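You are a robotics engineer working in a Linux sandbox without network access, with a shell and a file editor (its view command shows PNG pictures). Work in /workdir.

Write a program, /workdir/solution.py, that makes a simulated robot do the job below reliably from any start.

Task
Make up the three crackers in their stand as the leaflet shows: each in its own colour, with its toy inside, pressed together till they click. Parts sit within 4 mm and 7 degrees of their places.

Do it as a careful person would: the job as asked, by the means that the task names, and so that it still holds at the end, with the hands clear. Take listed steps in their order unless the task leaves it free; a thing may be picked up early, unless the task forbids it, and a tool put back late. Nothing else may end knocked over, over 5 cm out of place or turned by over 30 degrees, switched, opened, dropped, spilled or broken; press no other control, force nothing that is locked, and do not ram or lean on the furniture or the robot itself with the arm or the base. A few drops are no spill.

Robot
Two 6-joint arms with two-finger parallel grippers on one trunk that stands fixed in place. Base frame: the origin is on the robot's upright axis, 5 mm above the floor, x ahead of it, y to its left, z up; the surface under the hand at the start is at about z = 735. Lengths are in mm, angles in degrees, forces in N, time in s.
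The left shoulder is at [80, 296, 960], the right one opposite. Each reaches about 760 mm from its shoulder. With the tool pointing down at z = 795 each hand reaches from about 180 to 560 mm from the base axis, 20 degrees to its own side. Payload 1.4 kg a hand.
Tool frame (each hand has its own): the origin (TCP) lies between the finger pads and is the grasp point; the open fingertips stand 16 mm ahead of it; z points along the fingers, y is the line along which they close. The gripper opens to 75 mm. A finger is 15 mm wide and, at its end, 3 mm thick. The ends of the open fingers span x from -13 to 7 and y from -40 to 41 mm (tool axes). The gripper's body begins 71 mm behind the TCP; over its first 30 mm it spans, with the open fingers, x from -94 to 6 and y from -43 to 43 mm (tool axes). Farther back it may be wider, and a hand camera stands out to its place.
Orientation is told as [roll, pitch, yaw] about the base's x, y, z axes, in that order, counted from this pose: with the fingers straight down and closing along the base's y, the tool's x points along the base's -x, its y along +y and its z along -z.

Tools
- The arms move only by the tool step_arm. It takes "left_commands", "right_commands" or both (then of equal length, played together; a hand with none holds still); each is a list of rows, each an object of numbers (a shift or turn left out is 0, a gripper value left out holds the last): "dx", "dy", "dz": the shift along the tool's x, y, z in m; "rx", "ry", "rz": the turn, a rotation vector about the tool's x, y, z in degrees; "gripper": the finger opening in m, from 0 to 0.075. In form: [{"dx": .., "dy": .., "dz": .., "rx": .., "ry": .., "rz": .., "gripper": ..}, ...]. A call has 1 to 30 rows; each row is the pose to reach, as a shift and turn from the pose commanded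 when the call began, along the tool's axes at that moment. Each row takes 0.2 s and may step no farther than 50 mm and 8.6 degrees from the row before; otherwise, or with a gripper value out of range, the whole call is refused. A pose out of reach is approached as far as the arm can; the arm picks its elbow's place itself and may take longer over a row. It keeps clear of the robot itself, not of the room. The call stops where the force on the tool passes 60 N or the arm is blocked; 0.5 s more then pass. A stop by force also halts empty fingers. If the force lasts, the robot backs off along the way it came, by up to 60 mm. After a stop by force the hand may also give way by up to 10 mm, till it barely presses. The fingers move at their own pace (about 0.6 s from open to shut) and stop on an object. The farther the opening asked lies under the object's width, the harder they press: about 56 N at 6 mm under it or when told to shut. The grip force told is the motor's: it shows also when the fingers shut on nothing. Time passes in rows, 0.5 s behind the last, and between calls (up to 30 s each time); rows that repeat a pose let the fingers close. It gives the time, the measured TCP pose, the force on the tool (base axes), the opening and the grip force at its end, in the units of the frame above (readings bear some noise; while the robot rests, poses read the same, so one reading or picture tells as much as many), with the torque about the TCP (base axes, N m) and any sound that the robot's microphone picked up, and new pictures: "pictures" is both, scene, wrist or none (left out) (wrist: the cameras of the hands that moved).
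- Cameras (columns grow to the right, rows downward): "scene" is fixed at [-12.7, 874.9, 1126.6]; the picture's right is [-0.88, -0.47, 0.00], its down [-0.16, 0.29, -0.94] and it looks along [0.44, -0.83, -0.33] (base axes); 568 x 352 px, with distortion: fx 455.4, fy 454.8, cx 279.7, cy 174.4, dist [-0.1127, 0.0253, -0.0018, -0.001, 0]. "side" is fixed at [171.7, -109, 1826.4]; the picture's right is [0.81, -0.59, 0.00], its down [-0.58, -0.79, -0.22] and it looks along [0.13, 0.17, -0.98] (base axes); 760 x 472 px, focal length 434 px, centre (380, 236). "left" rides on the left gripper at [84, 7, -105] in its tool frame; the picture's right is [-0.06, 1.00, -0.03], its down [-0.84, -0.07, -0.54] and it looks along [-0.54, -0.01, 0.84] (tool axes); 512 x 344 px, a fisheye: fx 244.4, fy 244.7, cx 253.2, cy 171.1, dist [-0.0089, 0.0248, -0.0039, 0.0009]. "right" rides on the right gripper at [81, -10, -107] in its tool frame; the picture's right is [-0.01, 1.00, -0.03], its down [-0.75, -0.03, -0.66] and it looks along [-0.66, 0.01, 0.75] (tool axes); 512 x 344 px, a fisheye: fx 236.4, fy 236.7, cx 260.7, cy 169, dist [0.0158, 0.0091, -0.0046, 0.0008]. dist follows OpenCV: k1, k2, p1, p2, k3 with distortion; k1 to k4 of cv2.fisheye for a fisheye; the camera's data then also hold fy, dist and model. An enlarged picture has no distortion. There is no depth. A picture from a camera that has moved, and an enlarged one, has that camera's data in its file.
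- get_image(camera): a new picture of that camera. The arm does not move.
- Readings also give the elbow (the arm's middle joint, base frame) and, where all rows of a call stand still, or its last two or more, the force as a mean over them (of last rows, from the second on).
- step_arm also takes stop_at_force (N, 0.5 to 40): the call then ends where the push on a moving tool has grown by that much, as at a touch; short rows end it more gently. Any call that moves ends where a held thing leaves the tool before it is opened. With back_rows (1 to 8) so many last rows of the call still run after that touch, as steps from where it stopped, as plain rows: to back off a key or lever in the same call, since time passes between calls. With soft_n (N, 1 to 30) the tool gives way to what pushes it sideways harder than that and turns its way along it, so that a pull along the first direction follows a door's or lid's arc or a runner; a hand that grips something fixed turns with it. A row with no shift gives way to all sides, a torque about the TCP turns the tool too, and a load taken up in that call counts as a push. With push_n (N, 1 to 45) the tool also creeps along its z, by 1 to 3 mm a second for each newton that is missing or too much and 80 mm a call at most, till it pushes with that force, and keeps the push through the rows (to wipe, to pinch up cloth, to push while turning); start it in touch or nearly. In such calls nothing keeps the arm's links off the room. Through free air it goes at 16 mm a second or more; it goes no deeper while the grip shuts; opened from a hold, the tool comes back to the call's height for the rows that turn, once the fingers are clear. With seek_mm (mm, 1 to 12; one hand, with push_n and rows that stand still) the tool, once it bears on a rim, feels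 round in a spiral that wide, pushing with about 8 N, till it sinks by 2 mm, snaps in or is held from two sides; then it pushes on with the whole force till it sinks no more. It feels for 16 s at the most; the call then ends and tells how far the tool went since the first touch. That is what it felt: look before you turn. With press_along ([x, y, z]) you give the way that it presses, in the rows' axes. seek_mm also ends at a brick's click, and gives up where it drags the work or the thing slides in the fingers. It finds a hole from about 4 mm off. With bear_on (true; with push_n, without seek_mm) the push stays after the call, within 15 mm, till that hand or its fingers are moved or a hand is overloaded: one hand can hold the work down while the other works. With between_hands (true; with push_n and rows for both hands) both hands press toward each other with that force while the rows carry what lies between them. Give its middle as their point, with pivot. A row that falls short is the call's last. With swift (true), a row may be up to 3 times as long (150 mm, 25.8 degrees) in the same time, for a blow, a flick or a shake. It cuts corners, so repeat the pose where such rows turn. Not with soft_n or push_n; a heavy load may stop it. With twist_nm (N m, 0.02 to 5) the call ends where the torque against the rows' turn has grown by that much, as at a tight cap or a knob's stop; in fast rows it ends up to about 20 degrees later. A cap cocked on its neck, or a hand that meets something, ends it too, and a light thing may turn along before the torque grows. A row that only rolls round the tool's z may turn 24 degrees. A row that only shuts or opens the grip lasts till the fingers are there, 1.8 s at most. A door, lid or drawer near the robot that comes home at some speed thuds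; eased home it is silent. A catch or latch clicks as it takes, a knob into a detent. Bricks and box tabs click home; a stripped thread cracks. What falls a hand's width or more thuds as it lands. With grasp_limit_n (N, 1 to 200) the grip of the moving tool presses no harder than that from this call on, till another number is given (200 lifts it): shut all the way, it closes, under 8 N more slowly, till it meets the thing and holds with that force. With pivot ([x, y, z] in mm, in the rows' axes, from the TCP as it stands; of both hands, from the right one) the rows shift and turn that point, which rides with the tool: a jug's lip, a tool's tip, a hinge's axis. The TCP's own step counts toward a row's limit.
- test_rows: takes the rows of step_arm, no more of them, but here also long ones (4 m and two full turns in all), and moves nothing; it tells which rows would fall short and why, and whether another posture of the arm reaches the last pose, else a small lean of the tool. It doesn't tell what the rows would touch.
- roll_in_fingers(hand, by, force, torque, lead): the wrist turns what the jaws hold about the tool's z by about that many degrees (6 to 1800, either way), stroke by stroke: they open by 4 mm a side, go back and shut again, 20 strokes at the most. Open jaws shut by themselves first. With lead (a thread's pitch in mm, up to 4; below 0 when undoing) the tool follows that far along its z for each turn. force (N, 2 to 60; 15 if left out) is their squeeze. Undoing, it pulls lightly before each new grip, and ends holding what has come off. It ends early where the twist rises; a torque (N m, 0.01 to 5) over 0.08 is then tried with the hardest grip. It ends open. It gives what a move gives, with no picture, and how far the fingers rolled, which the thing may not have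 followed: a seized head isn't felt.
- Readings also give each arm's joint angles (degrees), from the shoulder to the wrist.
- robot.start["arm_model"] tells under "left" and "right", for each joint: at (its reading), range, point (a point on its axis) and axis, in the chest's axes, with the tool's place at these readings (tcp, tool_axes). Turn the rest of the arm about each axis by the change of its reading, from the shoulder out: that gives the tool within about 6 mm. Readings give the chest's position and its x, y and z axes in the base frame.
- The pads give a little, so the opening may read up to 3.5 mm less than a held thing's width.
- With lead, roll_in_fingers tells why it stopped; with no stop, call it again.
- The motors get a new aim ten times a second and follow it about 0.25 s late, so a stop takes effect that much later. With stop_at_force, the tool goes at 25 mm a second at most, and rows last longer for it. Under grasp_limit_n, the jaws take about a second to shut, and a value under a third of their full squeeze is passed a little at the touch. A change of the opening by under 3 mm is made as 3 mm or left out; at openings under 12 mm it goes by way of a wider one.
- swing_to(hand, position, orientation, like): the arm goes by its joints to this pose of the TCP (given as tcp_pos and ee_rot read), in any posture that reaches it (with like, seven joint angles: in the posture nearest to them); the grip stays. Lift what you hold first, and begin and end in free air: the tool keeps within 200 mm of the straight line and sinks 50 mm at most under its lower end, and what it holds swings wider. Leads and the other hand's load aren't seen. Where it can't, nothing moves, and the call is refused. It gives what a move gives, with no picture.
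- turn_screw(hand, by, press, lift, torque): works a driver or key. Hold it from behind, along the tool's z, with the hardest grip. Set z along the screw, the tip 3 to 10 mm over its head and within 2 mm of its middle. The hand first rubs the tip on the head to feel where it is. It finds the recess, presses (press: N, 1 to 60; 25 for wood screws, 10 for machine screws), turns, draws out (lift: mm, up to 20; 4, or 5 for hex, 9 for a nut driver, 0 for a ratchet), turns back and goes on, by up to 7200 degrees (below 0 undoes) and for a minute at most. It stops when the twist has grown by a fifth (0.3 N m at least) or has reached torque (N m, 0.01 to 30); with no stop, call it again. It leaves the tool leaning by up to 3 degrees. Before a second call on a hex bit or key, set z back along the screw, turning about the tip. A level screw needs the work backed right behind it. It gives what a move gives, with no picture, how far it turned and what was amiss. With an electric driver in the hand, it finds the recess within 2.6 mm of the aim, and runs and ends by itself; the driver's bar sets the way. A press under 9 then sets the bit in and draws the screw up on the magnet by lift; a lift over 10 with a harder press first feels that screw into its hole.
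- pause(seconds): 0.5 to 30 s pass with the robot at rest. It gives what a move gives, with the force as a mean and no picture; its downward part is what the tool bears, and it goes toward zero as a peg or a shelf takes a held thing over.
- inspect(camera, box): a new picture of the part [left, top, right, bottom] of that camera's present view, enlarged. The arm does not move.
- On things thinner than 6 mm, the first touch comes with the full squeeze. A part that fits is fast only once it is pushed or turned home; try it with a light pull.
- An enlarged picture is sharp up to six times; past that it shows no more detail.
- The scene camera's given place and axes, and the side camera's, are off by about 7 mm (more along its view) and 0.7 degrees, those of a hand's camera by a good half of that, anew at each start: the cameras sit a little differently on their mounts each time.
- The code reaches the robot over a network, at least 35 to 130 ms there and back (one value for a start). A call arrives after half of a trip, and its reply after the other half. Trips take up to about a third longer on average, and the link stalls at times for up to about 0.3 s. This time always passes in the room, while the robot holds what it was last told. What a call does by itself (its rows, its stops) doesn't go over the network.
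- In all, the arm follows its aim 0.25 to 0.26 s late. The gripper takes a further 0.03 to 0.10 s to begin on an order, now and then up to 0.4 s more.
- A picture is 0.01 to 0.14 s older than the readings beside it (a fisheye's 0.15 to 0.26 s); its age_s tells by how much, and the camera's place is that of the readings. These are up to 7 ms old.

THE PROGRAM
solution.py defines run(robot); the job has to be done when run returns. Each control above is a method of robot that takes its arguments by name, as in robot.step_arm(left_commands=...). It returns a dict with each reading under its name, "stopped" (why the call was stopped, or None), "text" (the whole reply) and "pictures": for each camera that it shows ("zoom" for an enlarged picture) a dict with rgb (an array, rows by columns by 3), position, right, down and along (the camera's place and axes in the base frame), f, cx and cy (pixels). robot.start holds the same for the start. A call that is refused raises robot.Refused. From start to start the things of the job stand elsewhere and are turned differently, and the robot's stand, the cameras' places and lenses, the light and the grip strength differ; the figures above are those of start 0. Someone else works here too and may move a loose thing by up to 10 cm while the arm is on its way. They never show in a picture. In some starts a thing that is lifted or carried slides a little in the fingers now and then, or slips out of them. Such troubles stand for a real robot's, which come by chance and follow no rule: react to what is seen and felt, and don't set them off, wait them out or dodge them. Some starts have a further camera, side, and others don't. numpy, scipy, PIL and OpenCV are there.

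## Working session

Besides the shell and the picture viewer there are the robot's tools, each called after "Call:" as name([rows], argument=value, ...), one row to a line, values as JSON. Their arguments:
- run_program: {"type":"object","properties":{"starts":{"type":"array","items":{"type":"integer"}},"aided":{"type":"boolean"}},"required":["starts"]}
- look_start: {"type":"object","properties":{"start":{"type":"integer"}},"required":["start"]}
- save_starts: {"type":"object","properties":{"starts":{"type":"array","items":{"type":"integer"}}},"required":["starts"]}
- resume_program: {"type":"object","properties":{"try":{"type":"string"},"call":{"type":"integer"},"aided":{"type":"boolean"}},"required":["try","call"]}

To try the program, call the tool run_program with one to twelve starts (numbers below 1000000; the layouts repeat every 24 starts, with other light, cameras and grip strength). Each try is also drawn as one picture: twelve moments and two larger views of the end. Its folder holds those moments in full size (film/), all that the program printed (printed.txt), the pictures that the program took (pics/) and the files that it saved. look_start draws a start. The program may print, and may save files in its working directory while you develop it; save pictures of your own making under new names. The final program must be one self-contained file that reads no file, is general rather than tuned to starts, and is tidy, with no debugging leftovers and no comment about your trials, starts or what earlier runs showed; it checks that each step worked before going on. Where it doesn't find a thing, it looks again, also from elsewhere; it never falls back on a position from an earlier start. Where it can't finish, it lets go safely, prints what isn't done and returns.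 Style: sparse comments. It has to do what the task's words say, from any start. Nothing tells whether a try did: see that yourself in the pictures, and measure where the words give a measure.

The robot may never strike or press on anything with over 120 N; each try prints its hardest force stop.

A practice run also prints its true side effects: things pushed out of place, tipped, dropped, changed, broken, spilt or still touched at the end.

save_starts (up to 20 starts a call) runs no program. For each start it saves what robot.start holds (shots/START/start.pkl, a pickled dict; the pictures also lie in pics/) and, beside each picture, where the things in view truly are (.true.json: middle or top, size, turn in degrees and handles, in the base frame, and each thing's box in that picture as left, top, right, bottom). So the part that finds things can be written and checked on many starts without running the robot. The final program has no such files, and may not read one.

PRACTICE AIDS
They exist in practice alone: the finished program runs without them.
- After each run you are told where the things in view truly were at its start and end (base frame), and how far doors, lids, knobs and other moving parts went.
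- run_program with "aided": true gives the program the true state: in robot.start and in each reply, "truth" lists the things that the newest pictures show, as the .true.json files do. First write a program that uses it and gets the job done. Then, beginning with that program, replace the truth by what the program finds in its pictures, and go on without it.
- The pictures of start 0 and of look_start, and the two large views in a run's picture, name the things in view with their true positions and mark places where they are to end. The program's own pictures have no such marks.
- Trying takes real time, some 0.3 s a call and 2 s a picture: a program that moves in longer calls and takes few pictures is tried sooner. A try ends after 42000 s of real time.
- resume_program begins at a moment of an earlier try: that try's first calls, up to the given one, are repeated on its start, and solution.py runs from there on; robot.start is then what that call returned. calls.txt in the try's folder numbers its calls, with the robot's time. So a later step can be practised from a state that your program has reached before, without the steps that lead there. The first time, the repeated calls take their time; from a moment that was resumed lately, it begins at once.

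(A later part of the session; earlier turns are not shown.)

```bash
cd /workdir && cat src/p3_arm.py src/p4_calib.py
```

```text
# ---------------------------------------------------------------- the arms

STIFFNESS = np.radians([80, 80, 80, 11, 10, 10]) * 1000
FRICTION = np.array([.27, .8, .6, .5, .42, .38])
# rows: joint offsets, sag per N m, play, the camera's turn and shift on its bracket, the base's turn and shift
USUAL_ERRORS = np.array([[0, .2, 0, 0, 0, 0], [0, .045, .03, .33, .5, 0], [.15, 0, 0, .08, .1, 0], [0] * 6, [0, -1.1, 0, 0, 0, 0]])
ERROR_SPREAD = np.array([[.7, .7, .7, 3, 3, 3], [.01, .02, .02, .15, .2, .1], [.04, .02, .02, .05, .05, .05],
                         [.35, .35, .35, 6, 6, 6], [.35, .35, .01, 5, 5, 5]])
# sections of a finger: tool z, least tool x, thickness
FINGER = np.array([(-71, -93, 22), (-56, -93, 22), (-38, -45, 17), (-5, -17, 6), (16, -3, 3)], float)
WIDE_VIEW = [90, 0, 430, 228]


class Trouble(Exception):
    """A step did not work out."""


def jacobian(hand, q, point=None):
    """Shift of a point on the tool, and the tool's turn, for a degree of each joint."""
    _, p, points, axes = chain(hand, q)
    point = p if point is None else point
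    return np.concatenate([np.radians(np.cross(axes, point[..., None, :] - points)), axes], -1)


def true_joints(hand, q, slack, errors, strain=0):
    R, _, points, axes = chain(hand, q)
    middles = np.array([points[0], (points[1] + points[2]) / 2, (points[2] + points[3]) / 2,
                        .3 * points[3] + .7 * points[4], points[4] + 35 * R[:, 2], points[4] + 70 * R[:, 2]])
    weights = np.triu(np.tile([0, 14.4, 9.6, 4.6, 3.9, 6.9], (6, 1)))
    load = ((np.cross(weights @ middles - weights.sum(1)[:, None] * points, -Z) * axes).sum(1) + strain) / 1000
    return q + errors[0] + errors[1] * load + errors[2] * np.r_[slack, np.tanh(load[1:] / .05)]


class Arm:
    """q holds the joint angles as read and aim those last commanded; paths are given in true angles."""

    def __init__(self, robot, hand):
        self.robot, self.hand, self.lens = robot, hand, robot.start["pictures"][hand]
        self.errors, self.lag = USUAL_ERRORS.copy(), np.array([-FRICTION, FRICTION])
        self.white = np.full(3, 180, np.float32)
        self.q, self.slack, self.strain, self.held, self.clicked, self.still = None, 0., np.zeros(6), None, False, True
        self.read(robot.start)
        self.aim = self.q
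        (R, p), (camera_R, camera_p) = chain(hand, self.q)[:2], camera_pose(self.lens)
        self.mount = R.T @ camera_R, (camera_p - p) @ R

    def read(self, reply):
        self.reply, side, key = reply, SIDE[self.hand], self.hand + "_"
        q = (np.delete(reply[key + "joint angles"], 2) - [0, 0, 0, 0, 90, 0]) * [side, 1, 1, 1, side, side]
        R, p = chain(self.hand, q)[:2]
        told = Rotation.from_euler("xyz", reply[key + "ee_rot"], degrees=True).as_matrix() @ DOWN
        weight = np.repeat([.3, 1], 3)
        J = jacobian(self.hand, q) * weight
        q = q + np.linalg.solve(J @ J.T + np.eye(6), J @ (np.r_[reply[key + "tcp_pos"] - p, turn_of(told @ R.T)] * weight))
        if self.q is not None:
            self.slack = np.clip(self.slack - (q - self.q)[0] / USUAL_ERRORS[2, 0], -1, 1)
        self.q, self.gap = q, reply[key + "finger_gap"]
        self.force = np.array(reply.get(key + "mean force", reply[key + "wrist_force"]))
        self.clicked |= any(sound in reply.get("text", "") for sound in ("snap", "click"))

    @property
    def joints(self):
        return true_joints(self.hand, self.q, self.slack, self.errors, self.strain)

    @property
    def pose(self):
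        return self.forward(self.joints)

    @property
    def load(self):
        """The held thing where it is now."""
        R, p = self.pose
        return self.held.at(R @ self.held.R, p + R @ self.held.p)

    def hold(self, thing):
        R, p = self.pose
        self.held = thing.at(R.T @ thing.R, (thing.p - p) @ R)

    def base(self, errors=None):
        """The turn and shift from where the arm should stand to where it does."""
        error = (self.errors if errors is None else errors)[4]
        R = turn(error[:3])
        return R, error[3:] + shoulder(self.hand) - R @ shoulder(self.hand)

    def forward(self, joints, errors=None):
        (R, p), (base_R, base_p) = chain(self.hand, joints)[:2], self.base(errors)
        return base_R @ R, p @ base_R.T + base_p

    def solve(self, R, p):
        base_R, base_p = self.base()
        return joints_for(self.hand, base_R.T @ R, (p - base_p) @ base_R)

    def leeway(self, joints):
        """Degrees left to the nearest joint limit, or to a straight elbow."""
        q = joints - self.errors[0]
        return np.nan_to_num(np.minimum(np.minimum(q - LOWEST, HIGHEST - q).min(-1), q[..., 2] - 22), nan=-1)

    def bracket(self, errors=None):
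        error = (self.errors if errors is None else errors)[3]
        return turn(error[:3]) @ self.mount[0], self.mount[1] + error[3:]

    def camera(self, joints, errors=None):
        (R, p), (camera_R, camera_p) = self.forward(joints, errors), self.bracket(errors)
        return R @ camera_R, p + R @ camera_p

    def send(self, aims, opening=None, pace=1., **options):
        """Command joint angles, through rows as short as step_arm wants them."""
        aims = np.vstack([self.aim, np.clip(aims, LOWEST, HIGHEST)])
        fine = []
        for a, b in zip(aims, aims[1:]):
            rate = (b - a) @ jacobian(self.hand, np.linspace(a, b, 5))
            count = int(max(norm(rate[:, :3]).max() / 42, norm(rate[:, 3:]).max() / 7.5) / pace) + 1
            fine.extend(np.linspace(a, b, count + 1)[1:])
        for first in range(0, len(fine), 30):
            part = np.array(fine[first:first + 30])
            (R, p), (Rs, ps) = chain(self.hand, self.aim)[:2], chain(self.hand, part)[:2]
            rows = [dict(zip(("dx", "dy", "dz", "rx", "ry", "rz"), row), **{} if opening is None else
                         {"gripper": float(np.clip(opening, 0, 75)) / 1000})
                    for row in np.c_[(ps - p) @ R / 1000, turn_of(R.T @ Rs)].tolist()]
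            self.read(self.robot.step_arm(**{self.hand + "_commands": rows}, **options))
            self.aim, self.still, why = part[-1], abs(part[-1] - self.aim).max() < .5, self.reply["stopped"]
            if why or abs(self.aim - self.q + self.strain / STIFFNESS).max() > (25 if self.strain.any() else 9):
                self.take_up()
                raise Trouble(f"the {self.hand} arm was stopped: {why or 'it fell short'}")

    def take_up(self):
        """Make the commanded pose the one that the arm is in."""
        self.aim, self.strain, key = self.q, np.zeros(6), self.hand + "_"
        with contextlib.suppress(self.robot.Refused):
            self.read(self.robot.swing_to(hand=self.hand, position=list(self.reply[key + "tcp_pos"]),
                                          orientation=list(self.reply[key + "ee_rot"]), like=list(self.reply[key + "joint angles"])))

    def follow(self, path, **options):
        """Go through joint angles, leading each joint by the lag that its friction has shown."""
        goals = np.atleast_2d(path) - (self.joints - self.q)
        aims, before, lead = [], self.q, np.clip(self.aim - self.q, *self.lag)
        for goal in goals:
            way = np.sign(goal - before) * (abs(goal - before) > .04)
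            wanted = np.where(way == 0, .8 * lead + .2 * self.lag.mean(0), np.where(way > 0, *self.lag[::-1]))
            if not aims:
                aims.append(before + .8 * wanted + .2 * self.lag.mean(0))
            before, lead = goal, wanted
            aims.append(goal + lead)
        self.send(aims, **options)
        self.lag += .6 * np.clip(goals[-1] - self.q, -.6, .6) * [way < 0, way > 0]
        half = np.clip((self.lag[1] - self.lag[0]) / 2, .2 * FRICTION, 3 * FRICTION)
        self.lag = np.clip(self.lag.mean(0), -2.5, 2.5) + [-half, half]

    def line(self, R, p, step=8):
        from_R, from_p = self.pose
        twist = turn_of(R @ from_R.T)
        shares = np.linspace(0, 1, int(max(norm(p - from_p) / step, norm(twist) / 4)) + 2)[1:, None]
        path = self.solve(turn(shares * twist) @ from_R, from_p + shares * (p - from_p))
        if np.isnan(path).any() or self.leeway(path).min() < -2:
            raise Trouble(f"the {self.hand} arm cannot reach there")
        self.follow(path)

    def settle(self, R, p, tolerance, point=np.zeros(3), tries=6):
        """Go straight to a pose, correcting until this point of the tool is near enough. Gives its miss."""
        for _ in range(tries):
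            self.line(R, p)
            now_R, now_p = self.pose
            miss = now_p - p + (now_R - R) @ point
            if norm(miss * [1, 1, .5]) < tolerance:
                break
        return miss

    def press(self, R, p, point, force, **options):
        """Push down through the point, keeping the tool's axes and its place in plan."""
        strain = force * np.degrees(jacobian(self.hand, self.joints, point)[:, 2])
        miss = self.solve(R, np.r_[p[:2], self.pose[1][2]]) - true_joints(self.hand, self.q, self.slack, self.errors, strain)
        more, self.strain = strain - self.strain, strain
        self.send(np.linspace(self.aim, self.aim + np.nan_to_num(miss) * .5 - more / STIFFNESS, 3)[1:], **options)

    def fingers(self, opening, **options):
        self.send([self.aim] * 3, opening, **options)

    def photo(self, box=WIDE_VIEW):
        if not self.still:
            self.send([self.aim])
        photo = Photo(self.robot.inspect(camera=self.hand, box=box)["pictures"]["zoom"])
        photo.arm, photo.q, photo.slack, photo.gap = self, self.q, self.slack, self.gap
        self.register(photo)
        return photo

    def register(self, photo):
        """Give a photo its pose and white, and mask the hand in it."""
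        photo.white, (photo.R, photo.p) = self.white, self.bracket()
        pieces = [lattice([-88, 6], [-44, 44], [-92, -62]), lattice([-73, -15], [-30, 30], [-140, -92])]
        for side, k in itertools.product((-1, 1), range(len(FINGER) - 1)):
            pieces.append(np.vstack([lattice([x - 1.5, 7.5], side * (photo.gap / 2 + np.array([-1, thick + 1.5])), [z + 1])
                                     for z, x, thick in FINGER[k:k + 2]]))
        mask = np.ones(photo.rgb.shape[:2], np.uint8)
        for piece in pieces:
            cv2.fillConvexPoly(mask, cv2.convexHull(photo.project(piece)[0].round().astype(np.int32)), 0)
        photo.free = mask > 0
        photo.R, photo.p = self.camera(true_joints(self.hand, photo.q, photo.slack, self.errors, self.strain))

    def close_up(self, things, margin=10):
        """A photo of just the part of the view that holds the things."""
        points = np.vstack([thing.surface for thing in things])
        R, p = self.camera(self.joints)
        v, lens = (points - p) @ R, self.lens
        v[:, 2] = np.maximum(v[:, 2], 20)
        K = np.array([[lens["f"], 0, lens["cx"]], [0, lens.get("fy", lens["f"]), lens["cy"]], [0, 0, 1]])
        pixels = cv2.fisheye.distortPoints(v[None, :, :2] / v[None, :, 2:], K, np.array(lens["dist"], float))[0]
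        size = np.array(lens["rgb"].shape[1::-1])
        half = np.clip(np.ptp(pixels, axis=0).max() / 2 + margin * lens["f"] / norm(v).min(), 20, 130)
        middle = np.clip((pixels.min(0) + pixels.max(0)) / 2, [half + 30, half], size - [half + 30, half])
        return self.photo(np.r_[middle - half, middle + half].round().astype(int).tolist())


# ---------------------------------------------------------------- calibration

def find_features(photo):
    """Rays and codes of the corners in a photo, as it is and as it would look from straight above."""
    sift, rays, codes = cv2.SIFT_create(1500, contrastThreshold=.012), [], []
    grey, clear = cv2.cvtColor(photo.rgb, cv2.COLOR_RGB2GRAY), cv2.erode(photo.free.astype(np.uint8), np.ones((21, 21)))
    K = np.array([[photo.f, 0, photo.centre[0]], [0, photo.f, photo.centre[1]], [0, 0, 1]])
    for warp, size in (np.eye(3), grey.shape[::-1]), (K @ photo.R.T @ np.c_[Y, X, [130, -750, 755] - photo.p], (1500, 700)):
        image, mask = (cv2.warpPerspective(a, warp, size, flags=cv2.INTER_LINEAR | cv2.WARP_INVERSE_MAP, borderMode=border)
                       for a, border in ((grey, cv2.BORDER_REPLICATE), (clear, cv2.BORDER_CONSTANT)))
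        keys, code = sift.detectAndCompute(image, cv2.erode(mask, np.ones((9, 9))))
        if keys:
            v = np.array([key.pt + (1.25,) for key in keys]) @ warp.T - warp.sum(1) / 4
            rays.append(photo.rays(v[:, :2] / v[:, 2:])[v[:, 2] > 0])
            codes.append(np.sqrt(code / code.sum(1)[:, None])[v[:, 2] > 0])
    return np.vstack(rays + [np.zeros((0, 3))]), np.vstack(codes + [np.zeros((0, 128), np.float32)])


def track_features(photos, features, tolerance):
    """Points seen in several photos. Gives them and, per sighting, the photo, the point and the ray."""
    (rays, codes), links = zip(*features), [np.zeros((2, 0), int)]
    first, directions = np.cumsum([0] + [len(r) for r in rays]), [np.float32(r @ p.R.T) for r, p in zip(rays, photos)]
    for i, j in itertools.combinations(np.flatnonzero(np.diff(first) > 20), 2):
        base = unit(photos[j].p - photos[i].p)
        possible = abs(unit(np.cross(base, directions[i])) @ directions[j].T) < np.radians(tolerance)
        alike = codes[i] @ codes[j].T * (possible & ((directions[i] @ base)[:, None] > directions[j] @ base))
        b, best, mutual = alike.argmax(1), alike.max(1), alike.max(0)
        alike[np.arange(len(b)), b] = 0
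        a = np.flatnonzero((1 - best < np.minimum(.5 * (1 - alike.max(1)), .06)) & (mutual[b] == best))
        links.append(np.array([a + first[i], b[a] + first[j]]))
    links, rays, directions = np.hstack(links), np.vstack(rays), np.vstack(directions)
    view = np.repeat(np.arange(len(photos)), np.diff(first))
    track = connected_components(sparse.coo_matrix((np.ones(links.shape[1]), links), (len(rays),) * 2), False)[1]
    eyes, points, sightings = np.array([photo.p for photo in photos])[view], [], []
    for label in np.flatnonzero(np.bincount(track) >= 2):
        k = np.flatnonzero(track == label)
        k = k[np.unique(view[k], return_index=True)[1]]
        across = np.eye(3) - directions[k, :, None] * directions[k, None, :]
        if np.linalg.eigvalsh(across.sum(0))[0] > .005:
            point = np.linalg.solve(across.sum(0), apply(across, eyes[k]).sum(0))
            if angle(point - eyes[k], directions[k]).max() < tolerance and norm(point - eyes[k]).min() > 100:
                sightings += [(i, len(points)) for i in k]
                points.append(point)
    if len(points) < 30:
        raise Trouble("the cameras show too little to find the arms' errors")
    k, point = np.array(sightings).T
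    return np.array(points), view[k], point, rays[k]


def find_fingertips(photos):
    """The open fingertips in the tool frame, and the rays along which these photos of one hand show them."""
    photo, (R, p) = photos[0], photos[0].arm.bracket()
    bright = np.sort([shot.rgb.max(2) for shot in photos], axis=0)[-2:].mean(0).astype(np.float32)
    fine = cv2.resize(bright, None, fx=4, fy=4, interpolation=cv2.INTER_CUBIC)
    tips, pixels = np.array([[5.5, side * (photo.gap / 2 + 1.6), 15.3] for side in (-1, 1)]), []
    for v in (tips - p) @ R:
        corner = ((v[:2] / v[2] * photo.f + photo.centre) * 4).astype(int) - 120
        patch = fine[corner[1]:corner[1] + 240, corner[0]:corner[0] + 240]
        dark, ground = np.percentile(patch, 1), np.median(patch)
        for _ in range(2):
            labels = ndimage.label(patch < (dark + ground) / 2)[0]
            cells = np.argwhere(labels == np.bincount(labels[-1], minlength=2)[1:].argmax() + 1)
            if len(cells) < 100 or cells[0, 0] < 16:
                return tips[:0], tips[:0]
            row, column = cells[0, 0], cells[cells[:, 0] < cells[0, 0] + 8, 1].mean()
            ground = patch[row - 12, int(column)]
        pixels.append((corner + [column + .5, row]) / 4 - .5)
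    return tips, photo.rays(np.array(pixels))


def calibrate(arms, photos):
    """Find both arms' errors, and the photos' poses, from how the photos agree. Gives the points seen."""
    features = [find_features(photo) for photo in photos]
    owner = np.array([arms.index(photo.arm) for photo in photos])
    tips = [find_fingertips([photo for photo in photos if photo.arm is arm]) for arm in arms]
    spread = np.r_[np.tile(ERROR_SPREAD.ravel(), 2), np.tile(np.repeat([.06, .3], 3), len(photos))]
    x, count = np.zeros(len(spread)), ERROR_SPREAD.size

    def model(x):
        errors, shakes = USUAL_ERRORS + x[:2 * count].reshape(2, -1, 6), x[2 * count:].reshape(-1, 6)
        R, p = map(np.array, zip(*(photo.arm.camera(true_joints(photo.arm.hand, photo.q, photo.slack, errors[k]), errors[k])
                                   for k, photo in zip(owner, photos))))
        misses = []
        for arm, error, (places, seen) in zip(arms, errors, tips):
            bracket_R, bracket_p = arm.bracket(error)
            misses.append(500 * (unit(places - bracket_p) @ bracket_R - seen).ravel())
        return turn(shakes[:, :3]) @ R, p + shakes[:, 3:], misses, errors

    for k in range(22):
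        R, p, misses, _ = model(x)
        if k in (0, 10, 16):
            for photo, pose in zip(photos, zip(R, p)):
                photo.R, photo.p = pose
            points, view, point, rays = track_features(photos, features, {0: 12, 10: 1.5, 16: .5}[k])
            trials = [model(x + .01 * np.r_[step, step, np.zeros(6 * len(photos))]) for step in np.eye(count)]
            pose_J = np.stack([np.c_[turn_of(t[0] @ inverse(R)), t[1] - p] * 100 for t in trials], 2)
            pose_J = np.concatenate([pose_J, np.tile(np.eye(6), (len(photos), 1, 1))], 2)
            tip_J = sparse.block_diag([np.stack([(t[2][i] - misses[i]) * 100 for t in trials], 1) for i in (0, 1)]).tocsr()
            tip_J.resize(tip_J.shape[0], len(x) + points.size)
        offset, seen = points[point] - p[view], apply(R[view], rays)
        along = unit(offset)
        miss = 340 * (along - seen)
        weight = (1 + (norm(miss) / max(.6, 25 * .65 ** k)) ** 2) ** -.5
        point_J = (np.eye(3) - along[:, :, None] * along[:, None]) / norm(offset)[:, None, None]
        turn_J = np.radians(inverse(np.cross(seen[:, None], np.eye(3))))
        blocks = np.concatenate([np.concatenate([turn_J, -point_J], 2) @ pose_J[view], point_J], 2)
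        columns = np.c_[owner[view, None] * count + np.arange(count), 2 * count + view[:, None] * 6 + np.arange(6),
                        len(x) + point[:, None] * 3 + np.arange(3)]
        J = sparse.csr_matrix(((340 * blocks * weight[:, None, None]).ravel(), np.repeat(columns, 3, 0).ravel(),
                               np.arange(3 * len(view) + 1) * columns.shape[1]), (3 * len(view), tip_J.shape[1]))
        J, residual = sparse.vstack([J, tip_J], "csr"), np.concatenate([(miss * weight[:, None]).ravel(), *misses])
        A, B = J[:, :len(x)], J[:, len(x):]
        own = (B.T @ B + 1e-5 * sparse.eye(points.size)).tobsr((3, 3))
        own.data, shared, pull = np.linalg.inv(own.data), (B.T @ A).toarray(), B.T @ residual
        change = np.linalg.solve((A.T @ A).toarray() + np.diag(spread ** -2.) - shared.T @ (own @ shared),
                                 A.T @ residual + x / spread ** 2 - shared.T @ (own @ pull))
        x, points = x - change, points - (own @ (pull - shared @ change)).reshape(-1, 3)
    if np.median(norm(miss)) > 2:
        raise Trouble("the photos do not agree on the arms' errors")
    R, p, _, errors = model(x)
    for arm, error in zip(arms, errors):
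        arm.errors, arm.white = error, find_white([photo for photo in photos if photo.arm is arm])
    for k, photo in enumerate(photos):
        photo.arm.register(photo)
        photo.R, photo.p = R[k], p[k]
    scatter = 1 - norm(np.stack([np.bincount(point, a) for a in along.T], 1)) / np.bincount(point)
    return points[(ndimage.maximum(norm(miss), point, np.arange(len(points))) < 2) & (scatter > .01)]
```

```bash
cd /workdir && cat src/p5_room.py src/p6_find.py
```

```text
# ---------------------------------------------------------------- what is where

MAT_THICKNESS = 9
PLUG = 9.8
OTHER_HAND = np.array([(-10, 0, -20, 60), (-44, 0, -80, 75), (30, 0, -120, 30), (92, 0, -120, 40)])


def hand_balls(arm, opening):
    """The hand as balls (x, y, z, radius) in the tool frame, with more margin the farther from the tips."""
    balls = []
    for z in (14.5, 10, 5, 0, -6, -13, -21, -30, -40, -51, -62):
        back, thick = (np.interp(z, FINGER[:, 0], FINGER[:, k]) for k in (1, 2))
        for x in np.linspace(back + thick / 2, 6 - thick / 2, int((6 - back) / max(5, thick)) + 1):
            balls += [(x, side * (opening + thick) / 2, z, thick / 2) for side in (-1, 1)]
    balls += [(x, y, -79, 18) for x, y in lattice(np.linspace(-80, -6, 4), np.linspace(-46, 46, 5))]
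    balls += [(-44, 0, z, 36) for z in (-110, -140, -170)] + [(-80, 0, -106, 20)]
    R, p = arm.bracket()
    camera = np.r_[p - 19 * R[:, 2], 26]
    return np.vstack([balls, camera, np.linspace(np.r_[camera[:3], 12], [0, 0, camera[2], 12], 6)])


def arm_balls(arm, joints):
    _, _, points, axes = chain(arm.hand, joints)
    root, elbow, wrist, knuckle = (points[..., k, :] for k in (1, 2, 3, 4))
    centres = [knuckle, knuckle - 68 * axes[..., 4, :], *np.linspace(wrist, elbow, 6), *np.linspace(elbow, root, 6)[1:]]
    return np.concatenate([np.stack(centres, -2), np.full(joints.shape[:-1] + (len(centres), 1), 50)], -1)


def thing_balls(thing):
    heights = np.linspace(-1, 1, 3) * max(thing.shape.height / 2 - thing.shape.radius / 2, 0)
    return np.c_[thing.world(heights[:, None] * Z), np.full(3, thing.radius * 1.12)]


def placed(balls, R, p):
    centres = balls[:, :3] @ inverse(R) + p[..., None, :]
    return np.concatenate([centres, np.broadcast_to(balls[:, 3:], centres.shape[:-1] + (1,))], -1)


def find_leaflets(points, floor):
    """The slanting leaflets, each as the planes (normals, offsets) that enclose it."""
    rng, leaflets, points = np.random.default_rng(0), [], points[(points[:, 2] > floor + 20) & (points[:, 2] < floor + 270)]
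    while len(points) > 25 and len(leaflets) < 2:
        a, b = points[rng.integers(len(points), size=(2, 3000))]
        fronts = unit(np.cross(b - a, Z))
        normals = -np.sign(fronts[:, :1]) * fronts * .866 + Z / 2
        near = abs(points @ normals.T - (normals * a).sum(1)) < 2
        near &= (norm(points[:, None] - a) < 400) & (abs(fronts[:, 0]) > .5)
        k = (np.where(points[:, 2] > floor + 75, 1, .3) @ near).argmax()
        if (points[near[:, k], 2] > floor + 75).sum() < 7:
            break
        along, front = unit(np.cross(Z, normals[k])), normals[k] @ a[k]
        low, high = np.percentile(points[near[:, k]] @ along, [1.5, 98.5])
        leaflets.append((np.array([normals[k], along, -along, Z]),
                         np.array([front + 1, max(high + 22, low + 400), -min(low - 22, high - 400), floor + 268])))
        points = points[(points @ leaflets[-1][0].T - leaflets[-1][1]).max(1) > 10]
    return leaflets


class Room:
    """The things found so far and everything else that the arms must keep off."""

    def __init__(self, arms):
        self.arms, self.things, self.leaflets, self.clutter = arms, {}, [], None
        self.floor, self.mat, self.size, self.rng = 750., None, 1., np.random.default_rng(0)
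        self.mishaps, self.detours = dict.fromkeys(PARTS, 0), dict.fromkeys(PARTS, 0)

    def add(self, thing):
        self.things[thing.key] = thing
        return thing

    def others(self, thing):
        return [t for t in self.things.values() if t.key != thing.key]

    def ground(self, points):
        """The height of the mat or the table under points."""
        if self.mat is None:
            return np.full(points.shape[:-1], self.floor)
        return self.floor - MAT_THICKNESS * np.clip(self.off_mat(points) / 4 - .5, 0, 1)

    def bed(self, thing, points):
        """The height at which the thing would come to rest at each point."""
        height = self.ground(points)
        for other in self.others(thing):
            if other.key == STAND or (thing.kind, other.kind) == ("toy", "foot") and other.axis[2] > .98:
                over = (abs(other.local(points * [1, 1, 0] + other.p * Z)) < [other.shape.extent(X), other.shape.radius, 9]).all(-1)
                height = np.where(over, other.p[2] + other.height / 2, height)
        return height

    def off_mat(self, points):
        R, middle, half = self.mat
        return (abs((points[..., :2] - middle) @ R) - half).max(-1)

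    def nearness(self, points):
        """1 on the mat and less away from it, where other work lies about."""
        return 1. if self.mat is None else 1 / (1 + (np.maximum(self.off_mat(points), 0) / 220) ** 2)

    def clearance(self, arm, balls, things=None, ground=True):
        """The least gap between each set of balls and the room."""
        points, radii = balls[..., :3], balls[..., 3]
        gaps = box_distance(points - [0, 0, 450], np.array([140, 400, 450]))
        if ground:
            gaps = np.minimum(gaps, points[..., 2] - self.ground(points))
        for normals, offsets in self.leaflets:
            gaps = np.minimum(gaps, (points @ normals.T - offsets).max(-1))
        other = self.arms[arm is self.arms[0]]
        for ball in np.vstack([arm_balls(other, other.joints), placed(OTHER_HAND, *other.pose)]):
            gaps = np.minimum(gaps, norm(points - ball[:3]) - ball[3])
        for thing in self.things.values() if things is None else things:
            near = norm(points - thing.p) < thing.reach + radii + 30
            gaps[near] = np.minimum(gaps[near], thing.distance(points[near]))
        if self.clutter is not None:
            low = points[..., 2] - radii < self.floor + 100
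            gaps[low] = np.minimum(gaps[low], self.clutter.query(points[low], distance_upper_bound=60)[0])
        return (gaps - radii).min(-1)

    def gap(self, arm, joints, opening, things=None, load=None):
        """The clearance of the arm, and of a load given in the tool frame, at each set of joint angles."""
        balls = np.vstack([hand_balls(arm, opening)] + ([thing_balls(load)] if load else []))
        balls = np.concatenate([placed(balls, *arm.forward(joints)), arm_balls(arm, joints)[..., :8, :]], -2)
        return self.clearance(arm, balls, things)

    def viewpoint(self, arm, things, elevation, eyes=(), balls=np.zeros((0, 4)), keep_off=np.zeros((0, 4))):
        """Joint angles for a clear view of the things, at right angles in plan to the views from the other eyes."""
        points = np.vstack([thing.surface[::4] for thing in things])
        middle, others = points.mean(0), [t for t in self.things.values() if all(t.key != thing.key for thing in things)]
        q = self.rng.uniform([-80, -50, 30, -60, -80, -105], [80, 70, 150, 80, 80, 105], (120000, 6))
        q[:, 0] += heading(middle - shoulder(arm.hand))
        R, p = arm.camera(q)
        aside, cost = angle(R @ [0, -.25, 1], middle - p), norm(middle - p) / 130 + norm(q - arm.joints) / 300
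        cost += (aside / 25) ** 2 + ((90 - angle(p - middle, Z) - elevation) / 22) ** 2
        for eye in eyes:
            cost += 2.5 * np.cos(np.radians(heading(p - middle) - heading(eye - middle))) ** 2
        k = np.flatnonzero((aside < 30) & (abs(angle(R @ [0, 1, .25], middle - p) - 90) < 13) & (arm.leeway(q) > 4))
        k = k[np.argsort(cost[k])[:2500]]
        k = k[self.gap(arm, q[k], arm.gap) > 35]
        own = np.concatenate([placed(OTHER_HAND, *arm.forward(q[k])), arm_balls(arm, q[k])], 1)
        k = k[(norm(own[:, :, None, :3] - keep_off[:, :3]) - own[:, :, None, 3] - keep_off[:, 3] > 30).all((1, 2))][:120]
        if not len(k):
            raise Trouble(f"the {arm.hand} hand has no view of the {things[0]}")
        return q[min(k, key=lambda i: cost[i] + 7 * screened(points, p[i], others, balls).mean())]

    def route(self, arm, goal, opening):
        """Joint angles to pass through on a clear way to the goal."""
        rng, ends = self.rng, np.array([arm.joints, goal])
        (R, p), end_gaps = arm.forward(ends), self.gap(arm, ends, opening, load=arm.held)
        nodes = [ends] + [arm.solve(R, p + Z * up - unit((p - shoulder(arm.hand)) * [1, 1, 0]) * back)
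                          for up, back in ((50, 0), (110, 0), (60, 60), (120, 80), (200, 60))]
        for margin, spread in (25, 18), (15, 30), (8, 45):
            nodes.append(ends[0] + rng.random((150, 1)) * (ends[1] - ends[0]) + rng.normal(0, spread, (150, 6)))
            q = np.vstack(nodes[1:])
            q = q[arm.leeway(q) > 3]
            q = np.vstack([ends, q[self.gap(arm, q, opening, load=arm.held) > margin]])
            marks = np.c_[arm.forward(q)[1], q * [3, 3, 2, 2, 2, 1]]
            lengths, checked = norm(marks[:, None] - marks) + 40, set()
            for _ in range(250):
                before = dijkstra(lengths, indices=1, return_predecessors=True)[1]
                way = [0]
                while before[way[-1]] >= 0:
                    way.append(before[way[-1]])
                for a, b in set(zip(way, way[1:])) - checked:
                    path = np.linspace(q[a], q[b], int(lengths[a, b] / 14))
                    away = norm(np.c_[arm.forward(path)[1], path][:, None] - np.c_[p, ends])
                    if (self.gap(arm, path, opening, load=arm.held) < np.minimum((end_gaps - 2 + away / 8).min(1), margin)).any():
                        lengths[a, b] = lengths[b, a] = 0
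                        break
                    checked.add((a, b))
                else:
                    if way[-1] == 1:
                        return q[way[1:]]
                    break
        raise Trouble(f"no clear way for the {arm.hand} arm")


# ---------------------------------------------------------------- finding things

CELL = 5
TABLE = lattice(np.arange(130, 860, CELL), np.arange(-760, 760, CELL), [0]).reshape(-1, 1520 // CELL, 3)
CUBE_TURNS = Rotation.create_group("O").as_matrix()


def best_views(photos, point, count, others=()):
    worth = np.array([photo.lookup(point + 12 * ring(np.arange(0, 360, 90)))[1].mean() * photo.f / norm(point - photo.p)
                      * (1.1 - screened(point[None], photo.p, others, photo.balls)[0]) for photo in photos])
    return [photos[k] for k in np.argsort(-worth)[:count] if worth[k] > 0]


def main_paint(thing):
    special = {"stand": WOOD, "die": DARK, "bell": BRASS, "toadstool": ORANGE}
    return special[str(thing)] if str(thing) in special else COLOURS.index(thing.colour)


def agreement(thing, places, photos):
    """How well the photos show the thing's paints, and nothing like it round about, were it at each of these places."""
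    points, paints, squareness = thing.shape.aspects
    offsets, kinds = points @ thing.R.T * thing.size, paints[:, None] == np.unique(paints)
    hits, total = np.zeros((2, len(places), kinds.shape[1])) + [[[0]], [[1e-9]]]
    halo = 0
    for photo in photos:
        eye = unit(thing.local(photo.p))
        weight = squareness[(Shape.BEARINGS @ eye).argmax()]
        k = np.flatnonzero(weight)
        index, shown = photo.lookup(places[:, None] + offsets[k])
        hits += (photo.paints[index + (paints[k],)] * (shown * weight[k])) @ kinds[k] / 255
        total += (shown * weight[k]) @ kinds[k]
        around = [way * (thing.shape.extent(way) + 4) for way in ring(np.arange(0, 360, 36)) @ align(Z, eye).T]
        index, shown = photo.lookup(places[:, None] + thing.world(around) - thing.p)
        halo += (photo.paints[index + (main_paint(thing),)] * shown).mean(1) / 255 / len(photos)
    return np.exp((np.log(hits / total + .03) * total ** .4).sum(1) / (total ** .4).sum(1)) * (1 - halo) ** 2


def seeds(room, thing, photos, count):
    """The places where the photos best agree on the thing's main paint."""
    paint = main_paint(thing)
    points = TABLE + Z * (room.bed(thing, TABLE)[..., None] + (18 if thing.kind in ("toy", "stand") else 25))
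    hits, total = np.zeros((2,) + TABLE.shape[:2])
    for photo in photos:
        index, shown = photo.lookup(points)
        weight = shown * (300 / norm(points - photo.p)) ** 3
        hits += cv2.blur(photo.paints[..., paint], (7, 7))[index] * weight / 255
        total += weight
    share = hits / (total + .1) * room.nearness(points)
    for normals, offsets in room.leaflets:
        share[(points @ normals.T - offsets).max(-1) < 6] = 0
    for other in room.others(thing):
        near = norm(points - other.p) < other.reach + 10
        share[near] *= other.bulk(points[near]) > 3
    width = thing.radius / CELL
    share = ndimage.gaussian_filter(share, .5 * width) - (thing.kind == "toy") * ndimage.gaussian_filter(share, 1.5 * width)
    peaks = (share == ndimage.maximum_filter(share, 7)) & (share > .005)
    return points[peaks][np.argsort(-share[peaks])[:count]]


def resting_turns(thing):
    """Orientations to try, in groups: upright, lying, and odd ones."""
    if thing.kind == "stand":
        return [spin(Z, np.arange(0, 360, 8))]
    if str(thing) == "die":
        return [np.vstack([spin(Z, np.arange(0, 180, 18)) @ align(up, Z) for up in (Z, X, Y, -Y, -Z)])]
    odd = [spin(Z, np.arange(0, 360, 45)) @ spin(X, lean) for lean in (45, 130)] + [spin(X, [180])]
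    return [spin(X, [0]), spin(Z, np.arange(0, 360, 20)) @ spin(X, thing.lying), np.vstack(odd)]


def read_die(die, photos, others=()):
    """The same die, turned so that its pips match the photos."""
    normals = np.vstack([np.eye(3), -np.eye(3)])
    faces = np.array([lattice(*[np.linspace(-7.5, 7.5, 10)] * 2, [die.shape.radius]) @ align(Z, n).T for n in normals])
    shades = np.zeros(faces.shape[:2])
    for photo in photos:
        points = die.world(faces)
        shown = photo.lookup(points)[1] & ~screened(points.reshape(-1, 3), photo.p, others, photo.balls).reshape(6, -1)
        grey = photo.colours(photo.project(points)[0]).mean(2)
        grey = (grey - (grey * shown).sum(1, keepdims=True) / (shown.sum(1, keepdims=True) + 1e-9)) * shown
        facing = np.maximum(normals @ unit(die.local(photo.p)) - .25, 0) * shown.mean(1)
        shades += unit(grey) * facing[:, None] * photo.f / norm(photo.p - die.p)
    pips = np.exp(-(norm((faces @ CUBE_TURNS[:, None])[..., None, :] - die.shape.pips).min(-1) / 2.3) ** 2)
    return die.at(die.R @ CUBE_TURNS[(unit(pips - pips.mean(2, keepdims=True)) * shades).sum((1, 2)).argmin()], die.p)


def guesses_at(room, thing, seed, views):
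    """The best resting pose of each group near the seed, the likeliest first."""
    step = 2.2 if str(thing) == "die" else thing.radius / (4 if thing.kind in ("stand", "toy") else 3)
    grid, guesses = lattice(*[np.arange(-4, 5) * step] * 2, [-9, 9] if thing.kind == "stand" else [0]), []
    for turns in resting_turns(thing):
        trials = [thing.at(R, seed) for R in turns]
        for trial in trials:
            places = seed + grid
            places[:, 2] = room.bed(thing, places) + trial.stature + grid[:, 2]
            scores = agreement(trial, places, views)
            trial.p, trial.merit = places[scores.argmax()], scores.max() * room.nearness(seed)
        guesses.append(ranked(trials)[0])
    return ranked(guesses)


def ranked(things):
    return sorted(things, key=lambda thing: -thing.merit)


def candidates(room, thing, photos, count):
    """Likely poses of a thing, each with its merit."""
    others = room.others(thing)
    sites = [guesses_at(room, thing, seed, views) for seed in seeds(room, thing, photos, 2 * count + 2)
             if (views := best_views(photos, seed, 5, others))]
    sites.sort(key=lambda site: -site[0].merit)
    return ranked(judge(guess, photos, others) for site in sites[:count] for guess in site
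                  if guess.merit > max(.6 * site[0].merit, .4 * sites[0][0].merit))


def judge(guess, photos, others):
    """Fit a guess to the photos and rate it."""
    views = best_views(photos, guess.p, 5, others)
    if not views:
        return guess.at(guess.R, guess.p)
    stand, noise = guess.kind == "stand", max(.2, .3 * norm(views[0].p - guess.p) / views[0].f)
    if str(guess) == "die":
        guess = read_die(fit(guess, views, others, (4, 2), noise=noise), views, others)
    spans = (25, 12, 6, 3) if stand else (6, 3) if guess.kind == "toy" else (12, 6, 3)
    thing = fit(guess, views, others, spans, sizing=5 if stand else 1e-3, noise=noise)
    askew = abs(angle(thing.axis, Z) - [0, thing.lying, 180 * (thing.lying == 90)]).min()
    thing.merit = thing.support * agreement(thing, thing.p[None], views)[0] * np.interp(askew, [10, 25], [1, .75])
    return thing


def overlap(a, b):
    return norm(a.p - b.p) < a.reach + b.reach and min(a.bulk(b.surface).min(), b.bulk(a.surface).min(), a.bulk(b.p[None])[0]) < -5


def find(room, keys, photos, count=4):
    """Look for things in wide photos, and add to the room those that show clearly."""
    pool = [t for key in keys for t in candidates(room, Thing(*key, room.size), photos, count)]
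    found = []
    for thing in sorted(pool, key=lambda t: -t.merit * room.nearness(t.p)):
        lift = thing.p[2] - thing.stature - room.floor
        if (thing.merit > .15 and thing.key not in found and (thing.kind == "stand" or -15 < lift < 28)
                and not any(overlap(thing, other) for other in room.others(thing))):
            found.append(room.add(thing).key)


def find_mat(room, photos):
    """The axes, middle and half size of the grey mat that the stand is on, from its edges against the paler table."""
    middle, axes, best = room.things[STAND].p, [np.arange(-n, n + 1) * CELL for n in (140, 60)], (0, None)
    points, rise, weight = TABLE + Z * room.floor, np.zeros((2,) + TABLE.shape[:2]), .3
    for photo in photos:
        index, shown = photo.lookup(points)
        colours = photo.rgb[index] / photo.white
        worth = ndimage.binary_erosion(shown & (colours.min(2) > .65 * colours.max(2))) * (400 / norm(points - photo.p)) ** 2
        rise, weight = rise + np.clip(np.gradient(np.log(colours[..., 0] + .1)), -.1, .1) * worth, weight + worth
    for R in spin(Z, np.arange(50, 130, .7))[:, :2, :2]:
        cells = (middle[:2] + lattice(*axes) @ R.T - TABLE[0, 0, :2]) / CELL
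        along, across = (R.T @ [ndimage.map_coordinates(r / weight, cells.T, order=1) for r in rise]).reshape(2, len(axes[0]), -1)
        sums = along.cumsum(1) + across.cumsum(0)
        for i, j in itertools.product(range(138, 156), range(52, 60)):
            boxes = sums[i:, j:] - sums[:-i, j:] - sums[i:, :-j] + sums[:-i, :-j]
            if boxes.max() > best[0]:
                (a, b), half = np.unravel_index(boxes.argmax(), boxes.shape), np.array([i, j]) * CELL / 2
                best = boxes.max(), (R, middle[:2] + R @ (half + [axes[0][a], axes[1][b]]), half)
    return best[1]


def find_table(room, photos):
    """The cells of the pale table top."""
    votes = 0
    for photo in photos:
        index, shown = photo.lookup(TABLE + Z * room.floor)
        colours = photo.rgb[index] / photo.white
        votes = votes + shown * ((colours.min(2) > np.maximum(.8 * colours.max(2), .4)) - .7)
    labels = ndimage.label(ndimage.binary_opening((votes > 0) | (room.off_mat(TABLE) < 0), iterations=3))[0]
    cells = np.argwhere(labels == np.bincount(labels[labels > 0]).argmax())[:, ::-1]
    return TABLE[cv2.fillConvexPoly(np.zeros(labels.shape, np.uint8), cv2.convexHull(np.int32(cells)), 1) > 0]


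def find_clutter(room, photos):
    """Points above the table that look coloured in nearly every photo and belong to no known thing."""
    points = (find_table(room, photos)[:, None] + Z * (room.floor + np.arange(0, 70, 6)[:, None])).reshape(-1, 3)
    things = list(room.things.values())
    for exact in (False, True):
        hits, total = np.zeros((2, len(points)))
        for photo in photos:
            index, shown = photo.lookup(points)
            if exact:
                shown[shown] = ~screened(photo.p + 1.5 * (points[shown] - photo.p), photo.p, things)
            hits += shown & (photo.paints[..., :IVORY].max(2) > 150)[index]
            total += shown
        points = points[(hits >= 3) & (hits > .8 * total)]
        for thing in things:
            points = points[thing.bulk(points) > 6]
    return cKDTree(points) if len(points) else None
```

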